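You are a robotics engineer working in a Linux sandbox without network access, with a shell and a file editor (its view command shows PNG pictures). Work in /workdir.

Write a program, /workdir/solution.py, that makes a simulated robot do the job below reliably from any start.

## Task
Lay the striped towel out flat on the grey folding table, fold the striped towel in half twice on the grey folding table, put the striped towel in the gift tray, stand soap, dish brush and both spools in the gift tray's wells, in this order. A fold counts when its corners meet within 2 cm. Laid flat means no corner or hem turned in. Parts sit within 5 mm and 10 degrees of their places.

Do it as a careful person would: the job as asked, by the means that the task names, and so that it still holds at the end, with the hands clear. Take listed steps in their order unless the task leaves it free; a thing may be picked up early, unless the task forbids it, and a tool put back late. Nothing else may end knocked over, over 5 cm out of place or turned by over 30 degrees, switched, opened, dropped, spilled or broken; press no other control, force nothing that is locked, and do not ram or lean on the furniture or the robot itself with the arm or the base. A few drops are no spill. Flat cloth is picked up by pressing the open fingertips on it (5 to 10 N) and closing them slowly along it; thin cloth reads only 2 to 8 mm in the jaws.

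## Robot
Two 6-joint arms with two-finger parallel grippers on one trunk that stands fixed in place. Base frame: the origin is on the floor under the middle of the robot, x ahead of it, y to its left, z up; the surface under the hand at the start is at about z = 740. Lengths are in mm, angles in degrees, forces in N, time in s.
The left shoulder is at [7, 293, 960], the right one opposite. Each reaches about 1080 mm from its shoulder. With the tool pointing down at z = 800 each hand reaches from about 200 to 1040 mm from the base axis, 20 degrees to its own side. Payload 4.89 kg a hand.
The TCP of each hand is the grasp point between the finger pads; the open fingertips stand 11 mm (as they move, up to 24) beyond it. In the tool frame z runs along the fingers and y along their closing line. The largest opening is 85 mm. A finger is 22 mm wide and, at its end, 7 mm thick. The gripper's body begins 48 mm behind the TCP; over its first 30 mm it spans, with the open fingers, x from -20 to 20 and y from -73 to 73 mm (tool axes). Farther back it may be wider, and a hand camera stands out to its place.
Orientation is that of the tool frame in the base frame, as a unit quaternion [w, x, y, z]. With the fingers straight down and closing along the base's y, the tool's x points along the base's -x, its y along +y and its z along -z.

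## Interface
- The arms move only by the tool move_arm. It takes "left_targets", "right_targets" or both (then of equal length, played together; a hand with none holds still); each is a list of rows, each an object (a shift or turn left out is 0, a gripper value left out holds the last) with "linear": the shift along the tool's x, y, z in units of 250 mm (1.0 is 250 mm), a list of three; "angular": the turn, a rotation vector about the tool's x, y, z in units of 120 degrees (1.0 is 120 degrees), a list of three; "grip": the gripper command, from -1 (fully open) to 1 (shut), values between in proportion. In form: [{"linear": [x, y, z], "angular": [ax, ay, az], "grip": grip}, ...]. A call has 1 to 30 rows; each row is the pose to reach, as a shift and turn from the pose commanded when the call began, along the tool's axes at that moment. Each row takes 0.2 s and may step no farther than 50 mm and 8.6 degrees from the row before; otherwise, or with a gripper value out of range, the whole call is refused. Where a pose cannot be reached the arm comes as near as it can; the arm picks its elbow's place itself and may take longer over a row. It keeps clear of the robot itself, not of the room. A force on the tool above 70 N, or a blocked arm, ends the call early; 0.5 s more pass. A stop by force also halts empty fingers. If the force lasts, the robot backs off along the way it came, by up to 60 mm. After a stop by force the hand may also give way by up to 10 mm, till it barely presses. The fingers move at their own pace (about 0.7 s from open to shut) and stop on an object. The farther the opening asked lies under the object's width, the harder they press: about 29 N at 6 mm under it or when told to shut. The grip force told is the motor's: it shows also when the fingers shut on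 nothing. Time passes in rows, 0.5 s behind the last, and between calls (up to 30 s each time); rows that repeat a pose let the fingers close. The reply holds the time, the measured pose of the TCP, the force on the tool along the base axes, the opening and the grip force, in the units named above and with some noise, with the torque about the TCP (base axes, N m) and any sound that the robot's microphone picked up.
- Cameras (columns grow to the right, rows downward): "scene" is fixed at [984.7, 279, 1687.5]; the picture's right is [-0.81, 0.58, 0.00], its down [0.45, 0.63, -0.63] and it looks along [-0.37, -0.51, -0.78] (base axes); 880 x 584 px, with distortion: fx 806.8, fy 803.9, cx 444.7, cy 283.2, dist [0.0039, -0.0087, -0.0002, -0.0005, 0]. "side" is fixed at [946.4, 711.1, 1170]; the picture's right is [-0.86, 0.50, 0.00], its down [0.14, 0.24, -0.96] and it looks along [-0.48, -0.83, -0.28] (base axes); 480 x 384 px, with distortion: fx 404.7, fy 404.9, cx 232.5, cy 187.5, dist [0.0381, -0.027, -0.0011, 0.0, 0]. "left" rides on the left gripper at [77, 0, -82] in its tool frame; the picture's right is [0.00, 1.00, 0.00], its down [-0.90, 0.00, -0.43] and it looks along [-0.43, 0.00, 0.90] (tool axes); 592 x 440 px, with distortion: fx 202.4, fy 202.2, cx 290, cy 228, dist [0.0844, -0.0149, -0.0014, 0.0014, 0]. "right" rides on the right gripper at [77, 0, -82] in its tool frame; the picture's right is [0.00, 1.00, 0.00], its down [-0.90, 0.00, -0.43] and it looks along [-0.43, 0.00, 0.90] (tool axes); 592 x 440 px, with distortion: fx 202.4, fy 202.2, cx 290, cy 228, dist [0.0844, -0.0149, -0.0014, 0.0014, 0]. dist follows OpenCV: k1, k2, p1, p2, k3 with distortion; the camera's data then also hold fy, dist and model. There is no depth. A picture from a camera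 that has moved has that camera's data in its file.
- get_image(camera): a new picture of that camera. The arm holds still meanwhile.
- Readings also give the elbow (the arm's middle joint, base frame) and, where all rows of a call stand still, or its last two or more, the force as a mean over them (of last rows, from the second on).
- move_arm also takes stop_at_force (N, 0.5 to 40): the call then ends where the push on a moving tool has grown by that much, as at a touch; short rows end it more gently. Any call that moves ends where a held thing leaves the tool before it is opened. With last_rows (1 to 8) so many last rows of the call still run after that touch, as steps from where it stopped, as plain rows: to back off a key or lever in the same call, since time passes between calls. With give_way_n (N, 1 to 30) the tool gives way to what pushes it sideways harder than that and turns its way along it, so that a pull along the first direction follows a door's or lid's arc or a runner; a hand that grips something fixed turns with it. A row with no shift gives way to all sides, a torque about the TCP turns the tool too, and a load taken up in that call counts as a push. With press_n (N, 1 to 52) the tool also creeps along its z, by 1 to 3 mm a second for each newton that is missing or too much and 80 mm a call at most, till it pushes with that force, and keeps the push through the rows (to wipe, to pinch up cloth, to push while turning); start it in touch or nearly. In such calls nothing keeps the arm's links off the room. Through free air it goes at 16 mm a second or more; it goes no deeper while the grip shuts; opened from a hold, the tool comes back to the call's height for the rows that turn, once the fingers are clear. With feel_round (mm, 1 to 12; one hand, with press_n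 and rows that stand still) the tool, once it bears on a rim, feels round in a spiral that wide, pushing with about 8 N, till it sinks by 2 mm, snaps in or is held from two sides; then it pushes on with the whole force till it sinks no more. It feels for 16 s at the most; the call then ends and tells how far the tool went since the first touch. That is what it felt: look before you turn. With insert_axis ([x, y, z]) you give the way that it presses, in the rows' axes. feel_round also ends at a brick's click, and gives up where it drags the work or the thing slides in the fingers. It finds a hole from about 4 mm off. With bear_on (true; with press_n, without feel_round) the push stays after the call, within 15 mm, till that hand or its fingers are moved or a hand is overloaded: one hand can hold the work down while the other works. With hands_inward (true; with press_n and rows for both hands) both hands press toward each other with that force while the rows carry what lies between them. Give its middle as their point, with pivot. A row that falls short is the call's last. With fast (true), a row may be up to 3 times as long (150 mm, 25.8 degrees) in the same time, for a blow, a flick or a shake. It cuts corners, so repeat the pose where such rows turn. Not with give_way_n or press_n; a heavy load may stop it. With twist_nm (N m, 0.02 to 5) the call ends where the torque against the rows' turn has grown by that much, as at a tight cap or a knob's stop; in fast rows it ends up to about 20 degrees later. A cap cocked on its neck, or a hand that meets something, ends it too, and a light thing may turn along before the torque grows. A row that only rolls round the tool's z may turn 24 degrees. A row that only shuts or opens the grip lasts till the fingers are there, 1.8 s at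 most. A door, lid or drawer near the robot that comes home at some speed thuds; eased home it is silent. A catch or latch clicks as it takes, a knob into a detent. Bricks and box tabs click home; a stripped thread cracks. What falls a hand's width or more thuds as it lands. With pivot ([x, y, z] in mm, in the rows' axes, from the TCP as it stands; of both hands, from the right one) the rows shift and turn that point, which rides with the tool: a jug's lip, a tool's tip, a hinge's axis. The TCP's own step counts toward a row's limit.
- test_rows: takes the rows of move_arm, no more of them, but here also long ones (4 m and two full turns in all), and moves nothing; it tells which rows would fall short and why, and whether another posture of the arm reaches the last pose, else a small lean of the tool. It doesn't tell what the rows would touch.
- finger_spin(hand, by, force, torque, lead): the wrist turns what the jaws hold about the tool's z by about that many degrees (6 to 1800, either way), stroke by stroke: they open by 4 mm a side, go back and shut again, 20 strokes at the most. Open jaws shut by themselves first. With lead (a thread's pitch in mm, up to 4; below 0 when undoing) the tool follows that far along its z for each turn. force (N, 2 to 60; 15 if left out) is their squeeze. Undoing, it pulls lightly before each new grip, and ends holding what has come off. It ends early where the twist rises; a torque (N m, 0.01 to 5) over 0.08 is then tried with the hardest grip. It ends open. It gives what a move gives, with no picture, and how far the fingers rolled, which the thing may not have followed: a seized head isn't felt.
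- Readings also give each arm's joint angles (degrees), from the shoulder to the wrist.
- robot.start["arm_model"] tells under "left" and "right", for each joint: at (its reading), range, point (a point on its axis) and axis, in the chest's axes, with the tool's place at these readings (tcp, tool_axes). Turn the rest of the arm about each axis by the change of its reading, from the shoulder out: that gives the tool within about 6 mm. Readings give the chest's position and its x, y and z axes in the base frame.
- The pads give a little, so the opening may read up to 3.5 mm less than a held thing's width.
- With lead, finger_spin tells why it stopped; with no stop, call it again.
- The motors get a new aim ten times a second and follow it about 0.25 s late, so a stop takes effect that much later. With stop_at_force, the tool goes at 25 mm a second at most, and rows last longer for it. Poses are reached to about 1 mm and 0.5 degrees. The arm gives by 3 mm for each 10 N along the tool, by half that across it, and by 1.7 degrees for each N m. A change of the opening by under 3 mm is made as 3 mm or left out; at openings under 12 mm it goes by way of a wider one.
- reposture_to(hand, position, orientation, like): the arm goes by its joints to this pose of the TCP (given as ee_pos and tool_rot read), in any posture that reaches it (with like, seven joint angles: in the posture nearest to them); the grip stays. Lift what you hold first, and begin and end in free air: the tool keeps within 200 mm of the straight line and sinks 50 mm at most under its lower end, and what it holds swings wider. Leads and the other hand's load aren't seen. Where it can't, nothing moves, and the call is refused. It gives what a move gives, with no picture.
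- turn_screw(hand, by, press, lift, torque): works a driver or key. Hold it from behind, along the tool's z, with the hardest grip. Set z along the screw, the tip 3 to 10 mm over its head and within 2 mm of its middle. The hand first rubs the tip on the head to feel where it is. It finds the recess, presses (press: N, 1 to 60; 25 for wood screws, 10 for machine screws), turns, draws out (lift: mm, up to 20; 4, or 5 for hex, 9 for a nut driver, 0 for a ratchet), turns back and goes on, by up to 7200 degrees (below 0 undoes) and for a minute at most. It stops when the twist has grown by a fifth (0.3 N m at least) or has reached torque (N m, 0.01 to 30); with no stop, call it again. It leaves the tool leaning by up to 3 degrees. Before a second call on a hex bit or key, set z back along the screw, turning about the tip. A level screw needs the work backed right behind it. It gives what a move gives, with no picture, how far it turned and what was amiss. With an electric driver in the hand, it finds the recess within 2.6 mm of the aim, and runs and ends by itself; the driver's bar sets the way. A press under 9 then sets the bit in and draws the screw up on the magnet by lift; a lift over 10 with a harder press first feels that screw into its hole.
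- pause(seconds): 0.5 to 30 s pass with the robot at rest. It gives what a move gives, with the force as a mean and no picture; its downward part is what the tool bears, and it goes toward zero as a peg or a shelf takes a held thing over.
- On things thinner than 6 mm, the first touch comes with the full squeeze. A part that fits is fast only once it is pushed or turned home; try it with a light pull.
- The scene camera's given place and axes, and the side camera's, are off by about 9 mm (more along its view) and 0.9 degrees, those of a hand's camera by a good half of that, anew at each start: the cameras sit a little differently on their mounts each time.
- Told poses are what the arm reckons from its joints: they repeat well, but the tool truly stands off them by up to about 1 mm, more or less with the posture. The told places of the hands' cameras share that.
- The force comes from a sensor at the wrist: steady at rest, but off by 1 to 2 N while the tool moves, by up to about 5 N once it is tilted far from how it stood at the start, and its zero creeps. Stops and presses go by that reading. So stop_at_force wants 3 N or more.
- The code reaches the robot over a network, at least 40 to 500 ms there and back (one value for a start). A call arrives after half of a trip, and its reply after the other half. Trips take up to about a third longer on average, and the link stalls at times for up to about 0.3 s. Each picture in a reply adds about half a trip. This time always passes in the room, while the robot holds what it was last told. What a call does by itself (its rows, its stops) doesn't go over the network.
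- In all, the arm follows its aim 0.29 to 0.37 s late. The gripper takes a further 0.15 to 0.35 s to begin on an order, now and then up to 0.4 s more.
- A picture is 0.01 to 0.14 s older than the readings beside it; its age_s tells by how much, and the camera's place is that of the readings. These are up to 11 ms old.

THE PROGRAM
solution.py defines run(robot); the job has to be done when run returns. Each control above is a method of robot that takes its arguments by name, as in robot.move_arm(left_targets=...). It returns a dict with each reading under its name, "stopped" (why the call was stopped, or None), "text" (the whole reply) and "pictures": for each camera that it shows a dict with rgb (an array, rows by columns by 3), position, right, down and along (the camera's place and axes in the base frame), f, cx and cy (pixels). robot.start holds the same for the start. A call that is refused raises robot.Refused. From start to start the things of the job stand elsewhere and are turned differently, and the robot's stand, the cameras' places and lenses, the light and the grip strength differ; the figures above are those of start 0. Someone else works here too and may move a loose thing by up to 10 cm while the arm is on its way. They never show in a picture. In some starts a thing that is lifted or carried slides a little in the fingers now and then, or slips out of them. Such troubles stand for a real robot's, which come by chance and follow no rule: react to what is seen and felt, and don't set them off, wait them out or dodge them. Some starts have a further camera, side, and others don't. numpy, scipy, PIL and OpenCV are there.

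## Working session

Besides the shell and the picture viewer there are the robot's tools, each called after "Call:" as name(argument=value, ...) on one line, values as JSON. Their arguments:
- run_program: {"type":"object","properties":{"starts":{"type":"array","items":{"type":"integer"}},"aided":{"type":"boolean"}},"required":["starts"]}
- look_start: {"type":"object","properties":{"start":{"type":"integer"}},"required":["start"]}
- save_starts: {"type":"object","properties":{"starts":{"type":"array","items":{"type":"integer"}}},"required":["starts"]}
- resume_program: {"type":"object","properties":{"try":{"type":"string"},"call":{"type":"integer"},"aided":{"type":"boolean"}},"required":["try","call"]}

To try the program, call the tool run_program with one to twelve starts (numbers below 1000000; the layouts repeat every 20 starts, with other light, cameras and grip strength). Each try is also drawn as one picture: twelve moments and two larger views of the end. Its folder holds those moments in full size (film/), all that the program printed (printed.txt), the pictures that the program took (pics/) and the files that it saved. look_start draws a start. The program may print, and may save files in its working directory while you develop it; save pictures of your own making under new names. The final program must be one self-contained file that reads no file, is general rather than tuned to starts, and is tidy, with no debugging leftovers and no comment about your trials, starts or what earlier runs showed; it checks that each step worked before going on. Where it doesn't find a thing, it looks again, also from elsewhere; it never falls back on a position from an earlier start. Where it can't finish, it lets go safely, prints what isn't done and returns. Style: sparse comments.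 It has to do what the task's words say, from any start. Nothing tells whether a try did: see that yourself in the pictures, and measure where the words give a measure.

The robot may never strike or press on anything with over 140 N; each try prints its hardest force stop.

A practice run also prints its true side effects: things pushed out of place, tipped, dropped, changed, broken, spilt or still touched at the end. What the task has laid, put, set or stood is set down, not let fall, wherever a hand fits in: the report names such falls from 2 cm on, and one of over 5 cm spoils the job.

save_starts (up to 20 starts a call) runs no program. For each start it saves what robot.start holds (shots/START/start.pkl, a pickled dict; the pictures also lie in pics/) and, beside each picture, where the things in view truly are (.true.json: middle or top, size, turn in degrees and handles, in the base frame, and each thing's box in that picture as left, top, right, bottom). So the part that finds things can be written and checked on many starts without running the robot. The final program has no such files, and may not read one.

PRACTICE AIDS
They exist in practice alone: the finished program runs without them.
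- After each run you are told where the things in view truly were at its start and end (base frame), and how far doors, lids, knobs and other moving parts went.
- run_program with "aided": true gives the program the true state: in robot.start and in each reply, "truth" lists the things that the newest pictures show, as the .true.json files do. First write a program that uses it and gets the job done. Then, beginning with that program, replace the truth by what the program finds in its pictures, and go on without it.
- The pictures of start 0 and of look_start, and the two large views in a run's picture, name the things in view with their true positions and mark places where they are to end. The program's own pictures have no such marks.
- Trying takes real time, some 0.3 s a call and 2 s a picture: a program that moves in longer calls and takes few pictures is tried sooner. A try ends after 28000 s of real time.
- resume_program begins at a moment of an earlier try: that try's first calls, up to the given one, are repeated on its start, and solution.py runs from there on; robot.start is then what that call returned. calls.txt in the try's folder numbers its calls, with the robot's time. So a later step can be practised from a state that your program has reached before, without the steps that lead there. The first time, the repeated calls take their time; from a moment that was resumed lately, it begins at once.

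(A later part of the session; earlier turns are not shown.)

```bash
cd /workdir; cat src/60_job.py | head -c 29000
```

```text
class Job:
    def __init__(self, robot):
        self.rig = Rig(robot)

    def survey_room(self, _):
        """Finds the tray, calibrates both hand cameras on it, and finds the wall and the table's near edge."""
        rig = self.rig
        views = [View(rig.state["pictures"][h], h, rig.mounts) for h in HANDS if h in rig.state.get("pictures", {})]
        sights = [Tray.sight(v) for v in views]
        for hand, x, y in (("right", 520, -300), ("left", 560, 0), ("right", 700, -300), ("left", 560, 300)):
            if max((s[1] for s in sights), default=0) > 0.65:
                break
            rig.travel(**{hand: pose((x, y, 1060), opening=85)})
            views.append(rig.look(hand))
            sights.append(Tray.sight(views[-1]))
        self.tray, fit = max(sights, key=lambda s: s[1])
        if fit < 0.5:
            raise Trouble("the gift tray was not found")
        for attempt in range(3):
            middle = self.tray.world(vec(35, 0, Tray.PLATE))
            plans = [("right", 300, 0, (0, 0)), ("right", 230, 0, (-20, 10)), ("right", 250, 80, (0, 20)), ("right", 230, 140, (-15, 5)),
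                     ("left", 300, 0, (0, 25)), ("left", 270, 80, (-10, 35)), ("left", 250, -70, (-15, 20))]
            for hand, distance, yaw, lean in plans:
                views.append(rig.look_at(middle, [(hand, distance + k, yaw, np.add(lean, (-k / 5, k / 3))) for k in (0, 25, 50)]))
            rig.travel(left=pose(at_height(middle[:2] + (60, 370), 1020), opening=85), right=pose(at_height(middle[:2] - (60, 0), 1060), opening=85))
            views = [v for v in views if v] + [rig.look(h) for h in HANDS]
            tray, fit = self.tray.refine(views, rig.mounts)
            if fit > 0.7:
                self.tray = tray
                break
            self.tray, views = Tray.sight(views[-1])[0], []
            rig.mounts.update({h: np.zeros(6) for h in HANDS})
        else:
            raise Trouble("the cameras could not be checked against the tray")
        x, y = self.tray.place[:2]
        rig.wall = y - 128 - self.step_in(views, (x + 50, y - 140), -Y, 450, 150, 1)
        self.edge = x - 127 - self.step_in(views, (x - 135, y + 150), -X, 250, 250, -1)
        rig.back = self.edge + 690
        self.middle = vec(np.clip(560, self.edge + 200, self.edge + 330), y + 126 + LONG / 2 + 65)

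    def find_tray(self, views):
        """Follows the tray, which may have been pushed."""
        tray, fit = self.tray.refine(views, reaches=(8, 5, 3, 2.5))
        self.note("tray %s %.2f" % (tray.place - self.tray.place, fit))
        if fit < 0.45:
            tray, fit = max((Tray.sight(v)[0].refine(views) for v in views), key=lambda f: f[1])
        if fit > 0.45:
            self.tray = tray

    def check_tray(self):
        self.find_tray([self.rig.look_at(self.tray.world((35, 0, Tray.PLATE)), [("right", 300, 0, (lean, 0)) for lean in (0, -20, 20)])])

    @staticmethod
    def step_in(views, origin, way, far, wide, sign):
        """How far from the origin, along the way, a straight line crosses at which the table turns brighter (sign 1) or darker."""
        points = at_height(origin, TABLE) + np.arange(0, far, 2)[:, None, None] * way + np.arange(-wide, wide, 4)[:, None] * np.cross(way, Z)
        rises = []
        for view in views:
            values, seen = view.sample(view.log.mean(2), points)
            rises.append(np.where(seen[6:] & seen[:-6], sign * (values[6:] - values[:-6]), np.nan))
        rises = np.ma.masked_invalid(np.hstack(rises))
        return 2 * np.argmax(np.ma.median(rises, axis=1).filled(0) * (rises.count(1) > 40)) + 6

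    def off_table(self, points):
        return (points[..., 0] < self.edge - 10) | (points[..., 1] < self.tray.place[1] - 110)

    def see_towel(self, near=None, hands=HANDS):
        """Looks with the given hands, and again from elsewhere until all of the towel shows."""
        rig, views = self.rig, []
        centre, cloth = self.middle if near is None else near, None
        for shift in ((0, 0), (0, 0), (-130, 0), (130, 0), (0, 200), (0, -200)):
            for k in (1, 0.9, 0.8, 0.6, 0.4):
                x, y = k * (centre + shift) + (1 - k) * vec(500, 0)
                goals = {h: pose((x + 35, y + SIDE[h] * 120 * (len(hands) - 1), 1010), opening=85) for h in hands}
                if rig.clearance(goals, skip=1) > 10:
                    rig.travel(**goals)
                    views += [rig.look(h) for h in hands]
                    break
            cloth = Cloth(views, self.middle - (0, 35), vec(380, 495), self.off_table)
            if cloth.whole or (len(hands) == 1 and cloth.area > 4000):
                break
            if cloth.area > 1000:
                centre = (cloth.points.min(0) + cloth.points.max(0)) / 2
        if cloth.area < 4000:
            raise Trouble("the striped towel was not found")
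        cloth.views = views
        return cloth

    def touch(self, grasps, force, thick):
        """Presses the open fingertips on the cloth; gives where, from their middle, each hand's load bears."""
        rig = self.rig
        rig.must({h: moved(p, (TABLE + tip_reach(p[6]) + (16 if thick else 7) - p[2]) * Z, p[6]) for h, p in grasps.items()}, pace=30, hold=thick)
        free = {h: rig.load(h) for h in grasps}
        rig.move({h: moved(rig.aim[h]) for h in grasps}, hold=7 if thick else 3, press_n=force)
        return {h: vec(-load[4], load[3]) / max(load[2], 3) for h in grasps for load in [rig.load(h) - free[h]]}

    def gather(self, slides, force):
        """Shuts the pressed fingers slowly while the hands slide; says whether they hold cloth."""
        rig = self.rig
        rig.move(*({h: moved(p, at_height(np.multiply(t, slides[h]), (tip_reach(w) - tip_reach(p[6])) / 2), w)
                    for h in slides for p in [rig.aim[h]] for w in [(1 - t) * p[6]]} for t in (0.25, 0.5, 0.75, 1, 1)), press_n=force)
        return all(rig.width(h) > 0.8 for h in slides)

    def pinch(self, grasps, force=8, thick=False):
        """Picks up cloth; grasps map hands to (pose, slide while closing)."""
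        self.touch({h: p for h, (p, _) in grasps.items()}, force, thick)
        return self.gather({h: slide for h, (_, slide) in grasps.items()}, force)

    def stroke(self, places, shifts, force=5):
        """Presses the shut fingertips on the cloth at two places and slides them by the shifts; a hand with none pins the cloth."""
        rig, options = self.rig, []
        for order, turned in product(((0, 1), (1, 0)), product((0, 60, -60), repeat=2)):
            start = {h: pose(at_height(places[i], TABLE + tip_reach(0) + 7), yaw, opening=0) for h, i, yaw in zip(HANDS, order, turned)}
            end = {h: moved(start[h], at_height(shifts[i], 0)) for h, i in zip(HANDS, order)}
            options.append((min(rig.clearance(start, end, skip=1, enough=0), 25) - sum(map(abs, turned)) / 30, order, start))
            if options[-1][0] > 20:
                break
        room, order, start = max(options, key=lambda o: o[0])
        if room < 0 or min(self.tray.distance(np.add(places, shifts))) < 20:
            return False
        rig.travel(TABLE + 70, **{h: moved(p, 30 * Z, 0) for h, p in start.items()})
        rig.must(start, pace=30)
        sliding = {h: at_height(shifts[i], 0) for h, i in zip(HANDS, order) if length(shifts[i])}
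        for h in set(HANDS) - set(sliding):
            rig.move({h: moved(rig.aim[h])}, hold=5, press_n=16, bear_on=True)
        rig.move({h: moved(rig.aim[h]) for h in sliding}, hold=3, press_n=force)
        rig.move({h: moved(rig.aim[h], shift) for h, shift in sliding.items()}, pace=8, hold=1, press_n=force)
        rig.move({h: moved(rig.aim[h], 45 * Z) for h in HANDS}, pace=25)
        return True

    def grasp_poses(self, xy, yaws, opening):
        if max(self.tray.distance(xy) - 8, self.tray.depth_in_bay(xy)) < opening / 2 + 14 or xy[0] < self.edge + 25:
            return []
        return [pose(at_height(xy, TABLE + 40), yaw, opening=opening) for yaw in sorted(yaws, key=abs) if abs(yaw) < 215]

    def hang_out(self, places, skip=0, opening=44, force=9):
        """Hangs the towel from one of the places (point, closing line) and draws it out, so that its farthest corner trails."""
        rig = self.rig
        for k in range(0, 90, 15):
            x, start = max(520, self.edge + 135) - k, max(self.tray.place[1] + 165, -90) + k
            top = pose((x, start, 1250))
            if rig.clearance({"left": moved(top, 12 * Z), "right": rig.HOME["right"]}, skip=1) > 5:
                break
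        options, rests = [], [moved(rig.HOME["right"], by) for by in (0 * Z, vec(-40, -120, 0))]
        for xy, way in places:
            for rest, grasp in product(rests, self.grasp_poses(xy, bearing(way) + vec(-270, -90, 90, 270), opening) if xy is not None else ()):
                if rig.clearance({"left": grasp, "right": rest}, {"left": top}, skip=1, enough=5) > 5:
                    options.append((grasp, rest))
                    break
        if not options:
            raise Trouble("no part of the towel can be reached")
        grasp, rest = options[skip % len(options)]
        rig.travel(left=moved(grasp, 60 * Z, opening), right=rest)
        if not self.pinch({"left": (grasp, (0, 0))}, force, thick=True):
            return False
        rise = moved(rig.aim["left"], 140 * Z)
        if rig.move({"left": rise}, {"left": top}, pace=40, hold=4) or rig.width("left") < 0.8:
            return False
        path = [{"left": pose((x, start + ahead, z))} for ahead, z in ((15, 1215), (150, 1150), (530, TABLE + 105))]
        return not rig.move(*path, pace=36) and rig.width("left") > 0.8

    def take_trailing_tip(self):
        rig = self.rig
        held = rig.at("left")[:2]
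        cloth, beyond = self.see_towel(held - (0, 350), ["right"]), held + (0, 150)
        tip = cloth.points[np.linalg.norm(cloth.points - beyond, axis=1).argmax()]
        corners = [c for c in cloth.corners() if c.score > 0.84 and length(c.xy - beyond) > length(tip - beyond) - 40]
        self.note("trailing", cloth, corners)
        xy, way = cloth.spot(corners[0].xy if corners else tip, 44, unit(held - tip))
        for grasp in self.grasp_poses(xy, [wrap(bearing(way) - 90)], 44) if xy is not None else ():
            if rig.clearance({"right": moved(grasp, 90 * Z, 44)}, {"right": grasp}, enough=5) > 5:
                rig.must({"right": moved(grasp, 90 * Z, 44)})
                return self.pinch({"right": (grasp, 22 * way)}, thick=True)

    def take_pair(self, cloth, ends):
        """Pinches a hem at both ends; gives the side, along x, on which the towel will hang from the hands."""
        rig, options = self.rig, []
        places = [(c.at(37, 10), c.along) if c.score else cloth.spot(c.at(25, 8), 40, c.along) for c in ends]
        if any(xy is None for xy, _ in places):
            return 0
        for order in ((0, 1), (1, 0)):
            choices = []
            for h, i in zip(HANDS, order):
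                xy, way = places[i]
                yaw = wrap(bearing(way) + 90 * SIDE[h])
                choices.append(self.grasp_poses(xy, [yaw, yaw - 360 * np.sign(yaw)], 40))
            for pair in product(*choices):
                grasps = dict(zip(HANDS, pair))
                span = length(pair[0][:2] - pair[1][:2]) - 45
                room = rig.clearance(grasps, {h: moved(p, 100 * Z) for h, p in grasps.items()}, self.holding(span, self.middle, 1040), skip=1, enough=5)
                if room > 5:
                    options.append((abs(pair[0][3]) + abs(pair[1][3]) - 3 * min(room, 30), order, grasps))
        if not options:
            return 0
        _, order, grasps = min(options, key=lambda o: o[0])
        rig.travel(**{h: moved(p, 60 * Z, 40) for h, p in grasps.items()})
        if not self.pinch({h: (grasps[h], 20 * places[i][1]) for h, i in zip(HANDS, order)}, thick=not ends[1].score):
            return 0
        yaw = grasps[HANDS[order.index(0)]][3]
        return np.sign(ends[0].inward @ heading(yaw))

    @staticmethod
    def holding(span, xy, z, lean=0):
        return {h: pose((xy[0], xy[1] + SIDE[h] * span / 2, z), 0, (lean, 0)) for h in HANDS}

    def stretch_and_lay(self, side, across=False, over=False):
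        """Draws the towel taut between the hands and drags it down so that it trails to the given side; gives the span."""
        rig = self.rig
        span = length(rig.at("left")[:2] - rig.at("right")[:2]) - 5
        x, y = self.middle + (0, 30 * across)
        if rig.move({h: moved(rig.aim[h], Z * max(0, TABLE + 125 - rig.aim[h][2])) for h in HANDS}, self.holding(span, (x, y), 1045), pace=36):
            return 0
        if "force" not in str(rig.move(self.holding(480, (x, y), 1045), pace=5, stop_at_force=3.5)) or min(map(rig.width, HANDS)) < 0.8:
            return 0
        span = rig.at("left")[1] - rig.at("right")[1] - 4
        self.note("span %.0f" % span)
        y = max(y, self.tray.place[1] + 126 + span / 2 + 95)
        end = x - side * (WIDE / 2 - 20)
        for run, lean in ((390, 0), (390, -12), (390, -24), (340, -24), (280, -24)):
            path = [self.holding(span, (max(end + side * run * k, 270), y), z, lean * k)
                    for k, z in ((1, 1015), (0.62, 955), (0.08, TABLE + 72), (0, TABLE + 62))]
            if rig.clearance(*path, enough=0) > 0:
                break
        if rig.move(path[0], pace=30, hold=2) or rig.move(*path[1:], pace=30):
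            return 0
        if over:
            rig.move(self.holding(span - 20, (end - side * 25, y), TABLE + 40), pace=12)
            return span
        # The last bit goes back and inward, which sweeps the hanging corners out from under the hem.
        if rig.move(self.holding(span - 50, (end + side * 12, y), TABLE + 29), pace=12):
            return 0
        rig.move({h: moved(rig.aim[h]) for h in HANDS}, hold=4, press_n=6)
        spread = ((0, 8, 12), (0, 16, 24), (0, 24, 36), (0, 30, 46), (8, 37, 46), (15, 44, 46), (22, 50, 46), (27, 53, 46))
        rig.move(*({h: moved(rig.aim[h], vec(-side * back, SIDE[h] * out, tip_reach(w) - tip_reach(0)), w) for h in HANDS}
                   for back, out, w in spread), press_n=6)
        return span

    def flatten(self):
        """Hangs the towel by a hem and lays it down again until it lies flat; gives its corners."""
        rig, hung, stalls, best, last, narrow = self.rig, 0, 0, 0, None, 0
        for attempt in range(40):
            cloth, under = self.see_towel(), False
            ring = cloth.sheet()
            self.note("flatten %d %.2f" % (attempt, cloth.area / LONG / WIDE), cloth, cloth.corners())
            if ring is not None:
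                ring, under = self.smooth(ring, 4 + attempt / 6)
                if ring is not None:
                    return ring
                cloth = self.see_towel()
            corners, under = cloth.corners(), under or narrow > 1
            stalls, best = (0, cloth.area) if cloth.area > 1.04 * best else (stalls + 1, best)
            good = [c for c in corners if c.score > 0.85]
            pairs = [(a.score + b.score + length(a.xy - b.xy) / LONG + 0.2 * (a.whole + b.whole), (a, b))
                     for a, b in combinations(good, 2) if a.hem == b.hem and 190 < length(a.xy - b.xy) < LONG + 20]
            for corner in good:
                end, run = cloth.hem_end(corner)
                if run > 290:
                    pairs.append((corner.score + 0.7 + run / LONG, (corner, end)))
            side = 0
            for _, ends in sorted(pairs, key=lambda p: 0.05 * (p[1][0].hem == last) - p[0]) if stalls < 2 + 4 * (best > 0.85 * LONG * WIDE) else ():
                side = self.take_pair(cloth, ends)
                if side or rig.aim["left"][6] == 0:
                    self.note("pair %s %s side %d under %d" % (ends[0].xy, ends[1].xy, side, under))
                    last = ends[0].hem
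                    break
            if side:
                # Cloth that is tucked under the towel comes free when the towel is turned over.
                span = self.stretch_and_lay(-side if under else side, over=under)
                narrow = narrow + 1 if span < 275 and best > 0.7 * LONG * WIDE and not under else 0
            elif rig.aim["left"][6] > 0:
                places = [(c.at(32, 15), c.along) for c in corners if c.score > 0.86]
                places += [cloth.spot(tip, 44) for tip in (*cloth.tips(), cloth.points.mean(0))]
                if self.hang_out(places, hung // 2) and self.take_trailing_tip():
                    self.stretch_and_lay(1, across=True)
                hung, stalls, best, last, narrow = hung + 1, 0, 0, None, 0
            self.put_down()
        raise Trouble("the towel could not be laid flat")

    def unfold(self):
        """Opens a folded towel: a small, light pinch at its open corner takes the top layer alone."""
        for opening in (23, 28):
            pack = Pack(self.see_towel())
            if pack.size[0] > 0.6 * LONG:
                return
            corner = self.top_corner(pack.corner(1, 0), TABLE + 10)
            hung = self.hang_out([(corner.at(14, 3 + opening / 2), corner.inward), (corner.at(30, 100), corner.along)], 0, opening, 6)
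            self.note("unfold %d w%.1f" % (opening, self.rig.width("left")))
            if hung and self.take_trailing_tip():
                self.stretch_and_lay(1, across=True)
            self.put_down()
            if hung:
                return

    def close_ups(self, places, level=TABLE + 2):
        """The cloth round each of the places as seen from close above; None where no hand gets there."""
        rig, found = self.rig, [None] * len(places)
        for pair in np.argsort([p[0] for p in places]).reshape(-1, 2):
            hands = dict(zip(HANDS, sorted(pair, key=lambda i: -places[i][1])))
            goals = {h: rig.view_pose(h, at_height(places[i], level), 165) for h, i in hands.items()}
            if rig.clearance(goals, skip=1) > 15:
                rig.travel(TABLE + 60, **goals)
                views = {i: rig.look(h) for h, i in hands.items()}
            else:
                views = {i: rig.look_at(at_height(places[i], level), [(k, 165, 0, (lean, 0)) for lean in (0, -20, 20) for k in (h, HANDS[h == "left"])])
                         for h, i in hands.items()}
            for i, view in views.items():
                found[i] = view and Cloth([view], places[i], 100, step=1, level=level)
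        return found

    def smooth(self, sheet, slack):
        """Strokes the open towel flat and square; gives its corners or None, and whether a corner is caught under it."""
        full, ring = np.linalg.norm(sheet[:, None] - sheet, axis=2), sheet
        cuts, shortfalls = np.full(4, np.inf), np.full((4, 4), np.inf)
        for _ in range(10):
            cloths = self.close_ups(ring)
            seen = [cloth and next((c for c in cloth.corners() if c.score > 0.8 and length(c.xy - p) < 45 and c.inward @ (sheet.mean(0) - p) > 60), None)
                    for cloth, p in zip(cloths, sheet)]
            whole = [i for i, c in enumerate(seen) if c and c.whole]
            if None in cloths or not whole:
                break
            sheet = sheet + np.median([seen[i].xy - sheet[i] for i in whole], axis=0)
            ring = np.array([c.xy if i in whole else p for i, (c, p) in enumerate(zip(seen, sheet))])
            short = full - np.linalg.norm(ring[:, None] - ring, axis=2)
            self.note("smooth %s whole %s" % (short[np.triu_indices(4, 1)].round(), whole))
            inner = ring + 12 * np.array([unit(sheet.mean(0) - p) for p in ring])
            if len(whole) < 4:
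                gaps = {i: min(cloths[i].points - ring[i], key=length, default=vec(99, 0)) for i in set(range(4)) - set(whole)}
                i, cut = max(gaps.items(), key=lambda g: length(g[1]))
                self.note("flap %d %s" % (i, cut))
                if length(cut) > min(36, 0.75 * cuts[i] - 1):
                    return None, cuts[i] < np.inf
                cuts[i] = length(cut)
                way = unit(cut + (inner[i] - ring[i]) / 2)
                flap = (2 * length(cut) + 8) * way
                done = self.stroke([ring[i] + flap, ring[i] + 240 * unit(way + unit(inner[i] - ring[i]))], [-flap - 4 * way, vec(0, 0)], 4)
            elif short.max() > slack:
                pair = np.unravel_index(short.argmax(), short.shape)
                if short.max() > 0.8 * shortfalls[pair]:
                    return None, short.max() > 12
                shortfalls[pair] = short.max()
                apart = (short.max() / 2 + 6) * unit(ring[pair[0]] - ring[pair[1]])
                done = self.stroke(inner[list(pair)], [apart, -apart])
            else:
                pack = Pack(self.see_towel())
                widths = [np.ptp(pack.extent(1, u)) - WIDE for u in np.linspace(pack.low[0] + 25, pack.high[0] - 25, 9)]
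                lengths = [np.ptp(pack.extent(0, v, 32)) - LONG for v in np.linspace(pack.low[1] + 45, pack.high[1] - 45, 4)]
                self.note("edges %s %s" % (np.round(widths), np.round(lengths)))
                return ring if min(widths) > -10 and min(lengths) > -16 else None, False
            if not done:
                break
        return None, False

    def see_pack(self, near, level, seek=True):
        """The folded towel from straight above; it is sought if it does not lie near the place."""
        for attempt in range(3):
            view = self.rig.look_at(at_height(near, level), [(h, 290, 0, (lean, 0)) for lean in (0, -20) for h in HANDS[::-1]])
            cloth = view and Cloth([view], near, 220, self.off_table, 1, level)
            pack = Pack(cloth) if cloth and cloth.area > 4000 else None
            if not seek or (pack and length(pack.middle - near) < 25):
                break
            points = (cloth if pack else self.see_towel()).points
            near = (points.min(0) + points.max(0)) / 2
        return pack

    @staticmethod
    def lay_path(hold, end, toward, hang, drag, lean, floor=TABLE):
        """Poses that lift a towel which hangs by `hang`, drag it down along `toward` and end at `end`."""
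        middle, across = np.mean([p[:2] for p in hold.values()], axis=0), vec(-toward[1], toward[0])
        spin = wrap(4 * (bearing(toward) - next(iter(hold.values()))[3])) / 4
        path = [{h: pose(at_height(p, floor + hang + 60), p[3]) for h, p in hold.items()}]
        for back, height, tilt in ((hang + drag + 35, hang + 55, 0), (hang + drag - 55, hang + 10, 0.2), (30, 52, 0.9), (0, 35, 1)):
            path.append({h: pose(at_height(end - back * toward + (turn(Z, spin)[:2, :2] @ (p[:2] - middle) @ across) * across, floor + height),
                                 p[3] + spin, tilt * lean * toward) for h, p in hold.items()})
        return path

    def fold_long(self, ring, opening=38):
        """Pinches the middle line, lifts the towel so that its halves hang together, and lays it over; gives where it lies."""
        rig, options, toward, line = self.rig, [], -Y[:2], unit(ring[2:].mean(0) - ring[:2].mean(0))
        places = [ring[:2].mean(0) + 15 * line, ring[2:].mean(0) - 15 * line]
        for hands, x, shift, *turns in product(permutations(HANDS), (620, 570), (0, 40), (0, -180, 180), (0, -180, 180)):
            hold = {h: pose(at_height(p, TABLE + 40), wrap(2 * bearing(line)) / 2 + t, opening=opening) for h, p, t in zip(hands, places, turns)}
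            centre = vec(max(x, self.middle[0]), self.middle[1] + shift)
            path = self.lay_path(hold, centre + (LONG / 4 - 7) * toward, toward, (LONG - opening) / 2 + 5, 55, 40)
            path.append({h: moved(p, -45 * axes_of(p)[:, 2]) for h, p in path[-1].items()})
            room = rig.clearance(hold, *path, skip=1, enough=3)
            cost = 620 - x + shift + sum(abs(p[3]) for p in hold.values())
            options.append((min(room, 30) - cost / 20 if room > 3 else -np.inf, hold, path, centre))
        room, hold, path, centre = max(options, key=lambda o: o[0])
        if room > -np.inf and min(self.tray.distance(places)) > opening / 2 + 15:
            rig.travel(**{h: moved(p, 50 * Z, opening) for h, p in hold.items()})
            if self.pinch({h: (p, (0, 0)) for h, p in hold.items()}):
                if not rig.move(*path[:2], pace=25, hold=3) and min(map(rig.width, HANDS)) > 0.8 and not rig.move(*path[2:-1], pace=22):
                    rig.grip(left=24, right=24)
                    rig.move(path[-1], pace=15)
        self.put_down()
        return centre

    def pat(self, corner):
        """Wipes and presses down a corner that has curled up from being pinched."""
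        rig, yaw = self.rig, wrap(2 * bearing(corner.along) + 180) / 2
        over, low, on = (pose(at_height(corner.at(15, v), TABLE + tip_reach(14) + z), yaw, opening=14) for v, z in ((42, 40), (34, 18), (7, 13)))
        hand = next((h for h in HANDS if rig.clearance({h: on, HANDS[h == "left"]: rig.HOME[HANDS[h == "left"]]}, skip=1) > 5), None)
        if hand:
            rig.travel(TABLE + 65, **{hand: over})
            rig.must({hand: low}, {hand: on}, pace=8)
            rig.move({hand: on}, hold=6, press_n=10)
            rig.move({hand: moved(rig.aim[hand], 60 * Z)})

    def top_corner(self, guess, level, reach=30):
        view = self.rig.look_at(at_height(guess.at(10, 10), level), [(h, 165, 0, (lean, 0)) for lean in (0, -20, 20) for h in HANDS])
        if not view:
            raise Trouble("a corner of the towel is out of sight")
        corner = Cloth([view], guess.at(20, 40), 100, self.off_table, 1, level).top_corner(guess, reach)
        self.note("top", mark=corner)
        return corner

    def take_corners(self, corners, grasps):
        """Pinches the upper layer's corner with the left hand, and both layers at the first crease with the right one."""
        rig, leans = self.rig, {h: 0.0 for h in corners}
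        rig.travel(TABLE + 90, **{**rig.HOME, **{h: moved(p, 35 * Z, p[6]) for h, p in grasps.items()}})
        # A hand leans until both fingertips bear, as the layers under them may differ.
        for step in (6, 3, 1.5, 0):
            grasps = {h: pose(at_height(c.at(12, 2.5 + w / 2 - 0.42 * leans[h]), TABLE + 40), grasps[h][3], -leans[h] * c.inward, w)
                      for h, c in corners.items() for w in [grasps[h][6]]}
            shares = {h: r @ corners[h].inward / (grasps[h][6] / 2 + 3.5) for h, r in self.touch(grasps, 6, True).items()}
            self.note("touch %s %s" % (list(leans.values()), np.round(list(shares.values()), 2).tolist()))
            if not step or abs(shares["left"]) < 0.75:
                break
            leans["left"] += step * (1 if shares["left"] > 0 else -0.5)
            rig.move({h: moved(rig.aim[h], 14 * Z) for h in corners})
        slides = {h: (grasps[h][6] - 23) / 2 * c.inward for h, c in corners.items()}
        self.gather(slides, 6)
        self.note("pinched %s" % [round(rig.width(h), 1) for h in corners])
        for force in (8, 11):
            if "right" in corners and rig.width("left") > 0.8 and rig.width("right") < 2.8:
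                rig.move({"right": moved(rig.aim["right"], 4 * Z)}, {"right": moved(rig.aim["right"], 12 * Z, 44)}, hold=3)
                self.pinch({"right": (moved(grasps["right"], opening=44), 2 * slides["right"])}, force, thick=True)
                self.note("again %.1f" % rig.width("right"))
        if min(map(rig.width, corners)) > 0.8:
            return True
        rig.move({h: moved(rig.aim[h], 8 * Z) for h in corners})
        self.put_down()

    def turn_over(self, loose, goals, seen):
        """Turns loose corners over onto their goals; gives how far the pinch has drawn the towel, told by the corner `seen`."""
        rig, openings, beyond = self.rig, {"left": 23, "right": 40}, {"left": 21, "right": 31}
        grasps = {h: pose(at_height(c.at(12, 2.5 + openings[h] / 2), TABLE + 40), bearing(c.along), opening=openings[h]) for h, c in loose.items()}

        def arc(shift, lean):
            ends = {h: pose(at_height(goals[h].at(12, beyond[h]) + shift, TABLE + 40), bearing(goals[h].along)) for h in loose}
            height = min(100, 0.42 * max(length(ends[h][:2] - p[:2]) for h, p in grasps.items()))
            return [{h: tipped(at_height(p, TABLE + z), p[3], -tilt * lean * goals[h].inward) for h in loose for p in [grasps[h] + k * (ends[h] - grasps[h])]}
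                    for k, z, tilt in ((0.14, 45, 0), (0.3, 0.85 * height, 0.1), (0.45, height, 0.3), (0.75, 15 + 0.6 * height, 0.75), (1, 26, 1))]

        lean = next((k for k in (50, 42, 34) if rig.clearance({**rig.HOME, **grasps}, *arc(0, k), skip=1, enough=3) > 3), None)
        if not lean:
            raise Trouble("the towel cannot be folded where it lies")
        if not self.take_corners(loose, grasps):
            return None
        rig.must(*arc(0, lean)[:3], pace=18)
        now = Cloth([rig.look("left")], seen.at(20, 40), 100, step=1, level=TABLE + 9).top_corner(seen, 20)
   
```

```bash
cd /workdir; tail -c +28400 src/60_job.py; cat src/80_run.py; cat dev/e22.py; cat dev/debug.py; cat dev/build.sh
```

```text
)]}
                    for k, z, tilt in ((0.14, 45, 0), (0.3, 0.85 * height, 0.1), (0.45, height, 0.3), (0.75, 15 + 0.6 * height, 0.75), (1, 26, 1))]

        lean = next((k for k in (50, 42, 34) if rig.clearance({**rig.HOME, **grasps}, *arc(0, k), skip=1, enough=3) > 3), None)
        if not lean:
            raise Trouble("the towel cannot be folded where it lies")
        if not self.take_corners(loose, grasps):
            return None
        rig.must(*arc(0, lean)[:3], pace=18)
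        now = Cloth([rig.look("left")], seen.at(20, 40), 100, step=1, level=TABLE + 9).top_corner(seen, 20)
        self.note("flight %s" % [round(rig.width(h), 1) for h in loose], mark=now)
        shift = (now.xy - seen.xy) * (now.score > 0.55 and (len(loose) > 1 or length(now.xy - seen.xy) > 6))
        rig.move(*arc(shift, lean)[3:], pace=15, hold=1)
        rig.grip(**{h: 24 for h in loose})
        back = {h: moved(rig.aim[h], -30 * axes_of(rig.aim[h])[:, 2]) for h in loose}
        rig.move(back, pace=10)
        rig.move({h: pose(at_height(p[:2] + 25 * goals[h].inward, TABLE + 125), p[3]) for h, p in back.items()})
        self.note("turned")
        return shift

    def fold_across(self, pack, slack):
        """Checks the first fold and turns the far half onto the near one, layer by layer; gives the packet if its corners meet."""
        goals, loose = ({h: self.top_corner(pack.corner(int(h == "left"), far), TABLE + 7, 20) for h in HANDS} for far in (0, 1))
        seen, far = goals["left"], loose["left"]
        excess = [2 * length(c["left"].xy - c["right"].xy) + 4 - LONG for c in (goals, loose)]
        under = [vec(e if c.overhang[0] < 3 else -c.overhang[0], d.overhang[1] - c.overhang[1]) for e, c, d in zip(excess, (seen, far), (far, seen))]
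        self.note("fold1 size %s excess %s under %s" % (pack.size, np.round(excess), np.round(under).tolist()))
        if min(seen.score, far.score) < 0.7 or length(under[0]) > slack or length(under[1]) > slack + 3 or abs(length(seen.xy - far.xy) - WIDE) > 12:
            return None
        laid = [vec(0, 0), seen.at(*under[0] * 0.8) - seen.xy]
        for _ in range(5):
            aim = (np.min(laid, axis=0) + np.max(laid, axis=0)) / 2
            shift = self.turn_over(loose, {h: c.shifted(aim) for h, c in goals.items()}, seen)
            if shift is None:
                before, seen = seen, self.top_corner(seen, TABLE + 9, 20)
                goals = {h: c.shifted(seen.xy - before.xy) for h, c in goals.items()}
                loose = {h: self.top_corner(c, TABLE + 5, 20) for h, c in loose.items()}
                continue
            guess = Corner(goals["left"].xy + shift + aim, seen.along, seen.inward)
            self.pat(self.top_corner(guess, TABLE + 12, 20))
            seen = self.top_corner(guess, TABLE + 11)
            laid.append(seen.xy - goals["left"].xy - shift)
            goals = {"left": seen.shifted(-laid[-1])}
            pack = self.see_pack(seen.at(98, 90), TABLE + 8, seek=False)
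            found = [c for c in (pack.cloth.corners() if pack else ()) if c.score > 0.8 and c.hem == far.hem and c.along @ far.along > 0
                     and c.inward @ seen.inward < 0.2 and length(c.xy - seen.xy) > 60]
            self.note("loose %s" % [(c.xy, round(c.score, 2)) for c in found])
            if not found:
                laid.append(seen.at(*-seen.overhang) - goals["left"].xy)
                spread = max(length(a - b) for a in laid for b in laid)
                self.note("fold2 %s spread %.1f size %s" % (np.round(laid).tolist(), spread, pack and pack.size))
                return pack if seen.score > 0.78 and spread < slack and self.is_packet(pack) else None
            loose = {"left": self.top_corner(found[0], TABLE + 5, 10)}

    @staticmethod
    def is_packet(pack):
        return pack is not None and abs(pack.size[0] - 198) < 14 and abs(pack.size[1] - 116) < 16

    def stow(self, pack, grip=63):
        """Takes the packet by its last crease, with one finger of each hand on it and one beside it, and lays it in the bay."""
        rig, opening, inward, toward = self.rig, grip + 10, -pack.across, self.tray.turn[:2, 0]
        hold = {h: pose(at_height(pack.at(u, pack.low[1] + 133 - grip + opening / 2), TABLE + 40), bearing(-inward) - 90 * SIDE[h], opening=opening)
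                for h, u in (("left", pack.high[0] - 22), ("right", pack.low[0] + 24))}
        held = {h: moved(p, at_height(opening / 2 * inward, 0)) for h, p in hold.items()}
        for back, lean in product((136, 116), (0, 12, 24, -12)):
            # The hems trail over the tray's rim, which keeps them from being tucked under.
            path = self.lay_path(held, self.tray.bay() + (69 - grip) * toward, toward, 139 - grip, 0, 0, Tray.FLOOR)
            path = [{h: moved(p, 30 * Z) for h, p in path[0].items()}] + [{h: moved(p, at_height(-b * toward, rise)) + pose(0 * Z, 0, k * lean * toward, 0) for h, p in path[-1].items()}
                                                   for b, rise, k in ((back, 126, 1), (back, 66, 1), (86, 44, 0.8), (36, 14, 0.3), (0, 0, 0))]
            if rig.clearance(hold, *path, skip=1, enough=0) > 0 and rig.clearance({"left": moved(path[1]["left"], 15 * X)}, skip=1) > -np.inf:
                break
        else:
            raise Trouble("the towel cannot be carried to the tray from where it lies")
        self.note("stow drag %d lean %d" % (back, lean))
        rig.travel(**{h: moved(p, 50 * Z, opening) for h, p in hold.items()})
        if self.pinch({h: (p, opening / 2 * inward) for h, p in hold.items()}, thick=True):
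            self.note("stow pinched")
            if not (rig.move(path[0], pace=25, hold=3) or rig.move(*path[1:3], pace=30, hold=3) or rig.move(*path[3:], pace=22)):
                rig.move({h: moved(rig.aim[h]) for h in HANDS}, hold=5, press_n=6)
                self.note("stow down")
                rig.move(*({h: moved(rig.aim[h], at_height(w / 2 * toward, tip_reach(w) - tip_reach(0)), w) for h in HANDS}
                           for w in np.linspace(16, grip - 4, 4)), press_n=6)
                rig.move({h: moved(rig.aim[h], 90 * Z) for h in HANDS})
        self.put_down()

    def put_down(self):
        """Lowers whatever cloth the hands still hold, opens them and lifts them clear."""
        rig = self.rig
        holding = [h for h in HANDS if rig.aim[h][6] < 12 and rig.width(h) > 0.8 and rig.aim[h][2] > TABLE + 70]
        if holding:
            rig.move({h: moved(rig.aim[h], (TABLE + 70 - rig.aim[h][2]) * Z) for h in holding}, pace=35)
        rig.grip(**{h: max(50, rig.aim[h][6]) for h in HANDS})
        low = {h: p for h, p in rig.aim.items() if p[2] < TABLE + 125}
        if low:
            rig.move({h: pose(at_height(p, TABLE + 130), p[3]) for h, p in low.items()})

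    def stowed(self, slack):
        """Whether the packet lies within the bay with its corners together."""
        pack = self.see_pack(self.tray.bay(), TABLE + 15, seek=False)
        if not self.is_packet(pack):
            self.note("bay none %s" % (pack and pack.size))
            return False
        depth = self.tray.depth_in_bay(pack.at(*np.array(list(product(*zip(pack.low, (pack.high[0], pack.low[1] + 128))))).T)).min()
        corner = self.top_corner(pack.corner(1, 0), TABLE + 16, 20)
        self.note("bay depth %.0f size %s overhang %s" % (depth, pack.size, corner.overhang))
        return depth > -4 and corner.score > 0.6 and length(corner.overhang) < slack

    def place_towel(self, attempt):
        """One go at the towel, from however it lies to the bay."""
        slack = min(13 + attempt / 2, 17)
        if attempt:
            self.check_tray()
            self.unfold()
        pack = self.see_pack(self.fold_long(self.flatten()), TABLE + 5)
        if not pack or np.abs(pack.size - (LONG / 2, WIDE)).max() > 25:
            raise Trouble("the first fold is uneven")
        pack = self.fold_across(pack, slack)
        if not pack:
            raise Trouble("the towel's corners do not meet")
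        self.check_tray()
        self.stow(pack)
        if not self.stowed(slack):
            raise Trouble("the towel does not lie neatly in the tray")

    def note(self, *a, **k):
        pass


def succeeds(job, step, attempt):
    try:
        step(attempt)
        return True
    except (Trouble, job.rig.robot.Refused, ValueError, IndexError) as trouble:
        print(f"Setback: {trouble}.")
        job.note("setback %s" % trouble, error=trouble)
        job.put_down()
        job.rig.retreat()
        return False


def run(robot):
    job = Job(robot)
    steps = [("finding the gift tray", job.survey_room, 3), ("folding the towel and laying it in the tray", job.place_towel, 12),
             ("standing the parts in their wells", Wells(job).fill, 3)]
    for i, (_, step, tries) in enumerate(steps):
        if not any(succeeds(job, step, attempt) for attempt in range(tries)):
            print("Not done:", "; ".join(name for name, *_ in steps[i:]) + ".")
            return
    job.rig.retreat()
    print("Done.")
_run = run
def spread_now(rig):
    C = tw(rig)
    if C is None: return "-"
    d = C[:, None] - C
    return "xy %.0f 3d %.0f top %.0f" % (np.linalg.norm(d[..., :2], axis=2).max(), np.linalg.norm(d, axis=2).max(), true(rig, "striped towel", "top_z")[0] - 740)
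def run(robot):
    job = Job(robot); rig = job.rig; fl = job.note; t0 = time.time()
    def note(tag, *a, **kw):
        if tag.startswith("flatten") and (rig.state["clock"] > CAP or time.time() - t0 > REAL): raise StopIteration
        fl(tag, *a, **kw)
        if tag.startswith(("fold2", "bay")): say("%.0f" % rig.state["clock"], tag[:5], tag.split("spread")[-1][:5] if "fold2" in tag else tag[4:13], "true", spread_now(rig))
    job.note = note
    succeeds(job, job.survey_room, 0)
    with open("job.pkl", "wb") as f: pickle.dump((job.tray.place, rig.mounts, rig.wall, job.edge, job.middle, rig.aim), f)
    try:
        for attempt in range(9):
            ok = succeeds(job, job.place_towel, min(attempt, 1))
            say("OK" if ok else "no", "%.0f" % rig.state["clock"])
            if rig.state["clock"] > CAP - 250 or time.time() - t0 > REAL - 700: break
    except StopIteration: say("time cap")
    say("real %.0f" % (time.time() - t0))
CAP, REAL = 1000, 2500

# ---- dev only
import time, os, pickle, json
np.set_printoptions(suppress=True, precision=1, linewidth=200)
_logf = open("log.txt", "a", buffering=1)
def log(*a): print(*a, file=_logf)
def say(*a): print(*a); log(*a)
_move = Rig.move
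def _logged(s, *legs, **kw):
    t = time.time(); r = _move(s, *legs, **kw)
    hs = [h for h in HANDS if any(h in l for l in legs)]
    log("  [%.1f|%.1fs]" % (s.state["clock"], time.time() - t), kw, r, *["%s p%s y%.0f l%s f%s w%.1f" % (h[0], s.at(h), s.aim[h][3], s.aim[h][4:6].round(), s.force(h), s.width(h)) for h in hs])
    if r == "fell short": log("SHORT", s.state["text"][:100], s.state["text"].split("chest axes")[1][60:500])
    return r
Rig.move = _logged
_look = Rig.look
VIEWS = []
def _looked(s, hand):
    v = _look(s, hand); VIEWS.append(None)
    v.index = len(VIEWS) - 1
    log("  look", hand, v.index, "w%.0f" % s.width(hand))
    with open("view%03d.pkl" % v.index, "wb") as f:
        p = dict(v.picture); p["rgb"] = cv2.imencode(".png", np.ascontiguousarray(p["rgb"]), [cv2.IMWRITE_PNG_COMPRESSION, 1])[1]
        pickle.dump((p, hand, {h: m.copy() for h, m in s.mounts.items()}, s.width(hand), s.state.get("truth"), s.state["clock"]), f)
    return v
Rig.look = _looked
def true(rig, name, key):
    t = rig.state.get("truth") or []
    return [np.array(o[key]) for o in t if o["name"] == name and key in o]
def tw(rig, tag="", loud=False):
    if not true(rig, "striped towel", "own_corners"): return None
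    C = true(rig, "striped towel", "own_corners")[0]
    d = np.linalg.norm(C[:, None] - C, axis=2)
    (say if loud else log)("TOWEL", tag, C.astype(int).tolist(), "open", true(rig, "striped towel", "lies_open")[0].item(), "top", true(rig, "striped towel", "top_z")[0], "sides", d[[0, 1, 2, 3], [1, 2, 3, 0]].round(), "diag", d[[0, 1], [2, 3]].round())
    return C
def layout():
    return int(os.getcwd().split("start")[-1]) % 20
def known(name, key):
    return [np.array(t[key]) for t in json.load(open(f"/workdir/shots/{layout()}/pics/000_scene.true.json"))["things"] if t["name"] == name and key in t]
def variant(n):
    k = 0
    while True:
        try:
            os.close(os.open("/workdir/dev/var/%d" % k, os.O_CREAT | os.O_EXCL)); say("VARIANT", k % n); return k % n
        except FileExistsError: k += 1
def bgr(im): return np.ascontiguousarray(im[:, :, ::-1])
def px(g, xy): return tuple(np.round(g.cell(xy))[::-1].astype(int).tolist())
NOTES = [0]
NAMES = {'soap': 'round soap', 'dish brush': 'dish brush', 'spool': 'yarn spool'}
def round_(x): return round(float(x), 2)
def _note(s, tag, cloth=None, corners=None, part=None, kind=None, foot=None, mark=None, error=None):
    if error is not None and not isinstance(error, Trouble):
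        import traceback; say(''.join(traceback.format_exception(error))[-600:])
    if getattr(s, "parts_mode", False):
        if foot is not None: part = Part(kind, foot + kind.height / 2 * Z)
        extra = ""
        if part is not None:
            T = [o for o in s.rig.state.get("truth") or [] if o["name"] == NAMES[part.kind.name]]
            if T: o = min(T, key=lambda o: length(o["centre"] - part.middle)); extra = "true-est %s tilt %s" % (o["centre"] - part.middle, o.get("tilt"))
        return log("NOTE %.0f" % s.rig.state["clock"], tag, extra)
    C = tw(s.rig, "%.0fs " % s.rig.state["clock"] + tag)
    if mark is not None and C is not None: log('   MARK', mark.hem, '%.2f' % mark.score, 'oh', mark.overhang.round().astype(int).tolist(), [(i, (p[:2] - mark.xy).round().astype(int).tolist(), int(p[2] - 740)) for i, p in enumerate(C) if length(p[:2] - mark.xy) < 45])
    if C is None: log("NOTE", s.rig.state["clock"], tag)
    if cloth is not None:
        log("   corners", [(c.xy.round().tolist(), c.hem, round(c.score, 2)) for c in (corners or [])[:6]])
        im = drawcloth(cloth.views, cloth, C, corners, 0.8)
        g = cloth.grid; m = (cloth.points.min(0) + cloth.points.max(0)) / 2
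        i, j = np.clip(g.cell(m).astype(int) - (130, 180), 0, np.maximum(np.array(g.shape) - (260, 360), 0))
        im = im[i:i + 260, j:j + 360].copy(); cv2.putText(im, tag, (4, 250), 0, 0.5, (0, 0, 0), 1, cv2.LINE_AA)
        cv2.imwrite("note%03d.png" % NOTES[0], im); NOTES[0] += 1
Job.note = _note
def drawcloth(v,c,C=None,corners=None,minscore=0.6):
    g=c.grid; vs=v if isinstance(v,list) else [v]
    im=np.zeros((*g.shape,3),np.uint8); best=np.zeros(g.shape); P=g.points(742)
    for v in vs:
        t,s=v.sample(v.rgb,P); near=s/np.linalg.norm(P-v.pose()[0],axis=2); im[near>best]=t[near>best]; best=np.maximum(best,near)
    im=bgr(im)
    cs,_=cv2.findContours(np.uint8(c.mask),cv2.RETR_LIST,cv2.CHAIN_APPROX_NONE); cv2.drawContours(im,cs,-1,(0,255,0),1)
    if C is not None:
        for k,p in enumerate(C): cv2.circle(im,px(g,p),4,(0,0,255),1); cv2.putText(im,str(k),tuple(np.add(px(g,p),(5,-3)).tolist()),0,0.35,(0,0,255))
    for k in corners or []:
        if k.score>minscore:
            col=(255,0,255) if k.hem else (0,140,255)
            cv2.line(im,px(g,k.xy),px(g,k.at(34,0)),col,2); cv2.line(im,px(g,k.xy),px(g,k.at(0,54)),col,1)
            cv2.putText(im,'%.0f'%(k.score*100),px(g,k.at(-22,-22)),0,0.45,(0,0,0),1,cv2.LINE_AA)
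    return im
def mism(rig, tag):
    C = tw(rig, tag)
    if C is not None: say("%.0f" % rig.state["clock"], tag, "01", (C[0] - C[1])[:2], "32", (C[3] - C[2])[:2], "03", (C[0] - C[3])[:2], "12", (C[1] - C[2])[:2], "top", true(rig, "striped towel", "top_z")[0])
    return C
def resumed(robot, run):
    job = Job(robot); rig = job.rig
    place, mounts, rig.wall, job.edge, job.middle, _ = pickle.load(open(f"/workdir/runs/{run}_start{os.getcwd().split('start')[-1]}/job.pkl", "rb"))
    job.tray = Tray(*place); rig.back = job.edge + 690; rig.mounts.update(mounts)
    return job, rig
def quad(rig, tag):
    C = tw(rig, tag); say(tag, (C - np.r_[C[:, :2].mean(0), C[:, 2].min()]).round().astype(int).tolist().__repr__().replace(" ", ""), "max %.0f" % np.linalg.norm(C[:, None] - C, axis=2).max(), "top %.0f" % true(rig, "striped towel", "top_z")[0], "w", *[round(rig.width(h), 1) for h in HANDS])
    return C
def moved_all(leg, by): return {h: moved(p, by) for h, p in leg.items()}
Job.test_error = lambda s: 0
def packlog(job, pack, tag, reach):
    C = tw(job.rig, tag); U = np.c_[C[:, :2] @ pack.along - pack.high[0], C[:, :2] @ pack.across - pack.high[1], C[:, 2] - 740]
    say(tag, "size", pack.high - pack.low, "ang %.0f" % bearing(pack.along), "true", U.round().astype(int).tolist().__repr__().replace(" ", ""),
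        "hem", *["%.1f/%.2f" % (pack.hem(u, reach)[0] - pack.high[1], pack.hem(u, reach)[1]) for u in (pack.high[0] - 22, pack.low[0] + 25)], "max %.0f" % np.linalg.norm(C[:, None] - C, axis=2).max())
#!/bin/sh
cd /workdir; cat src/*.py dev/debug.py "$@" > solution.py; python3 -m py_compile solution.py && wc -l solution.py
python3 dev/lint.py
```

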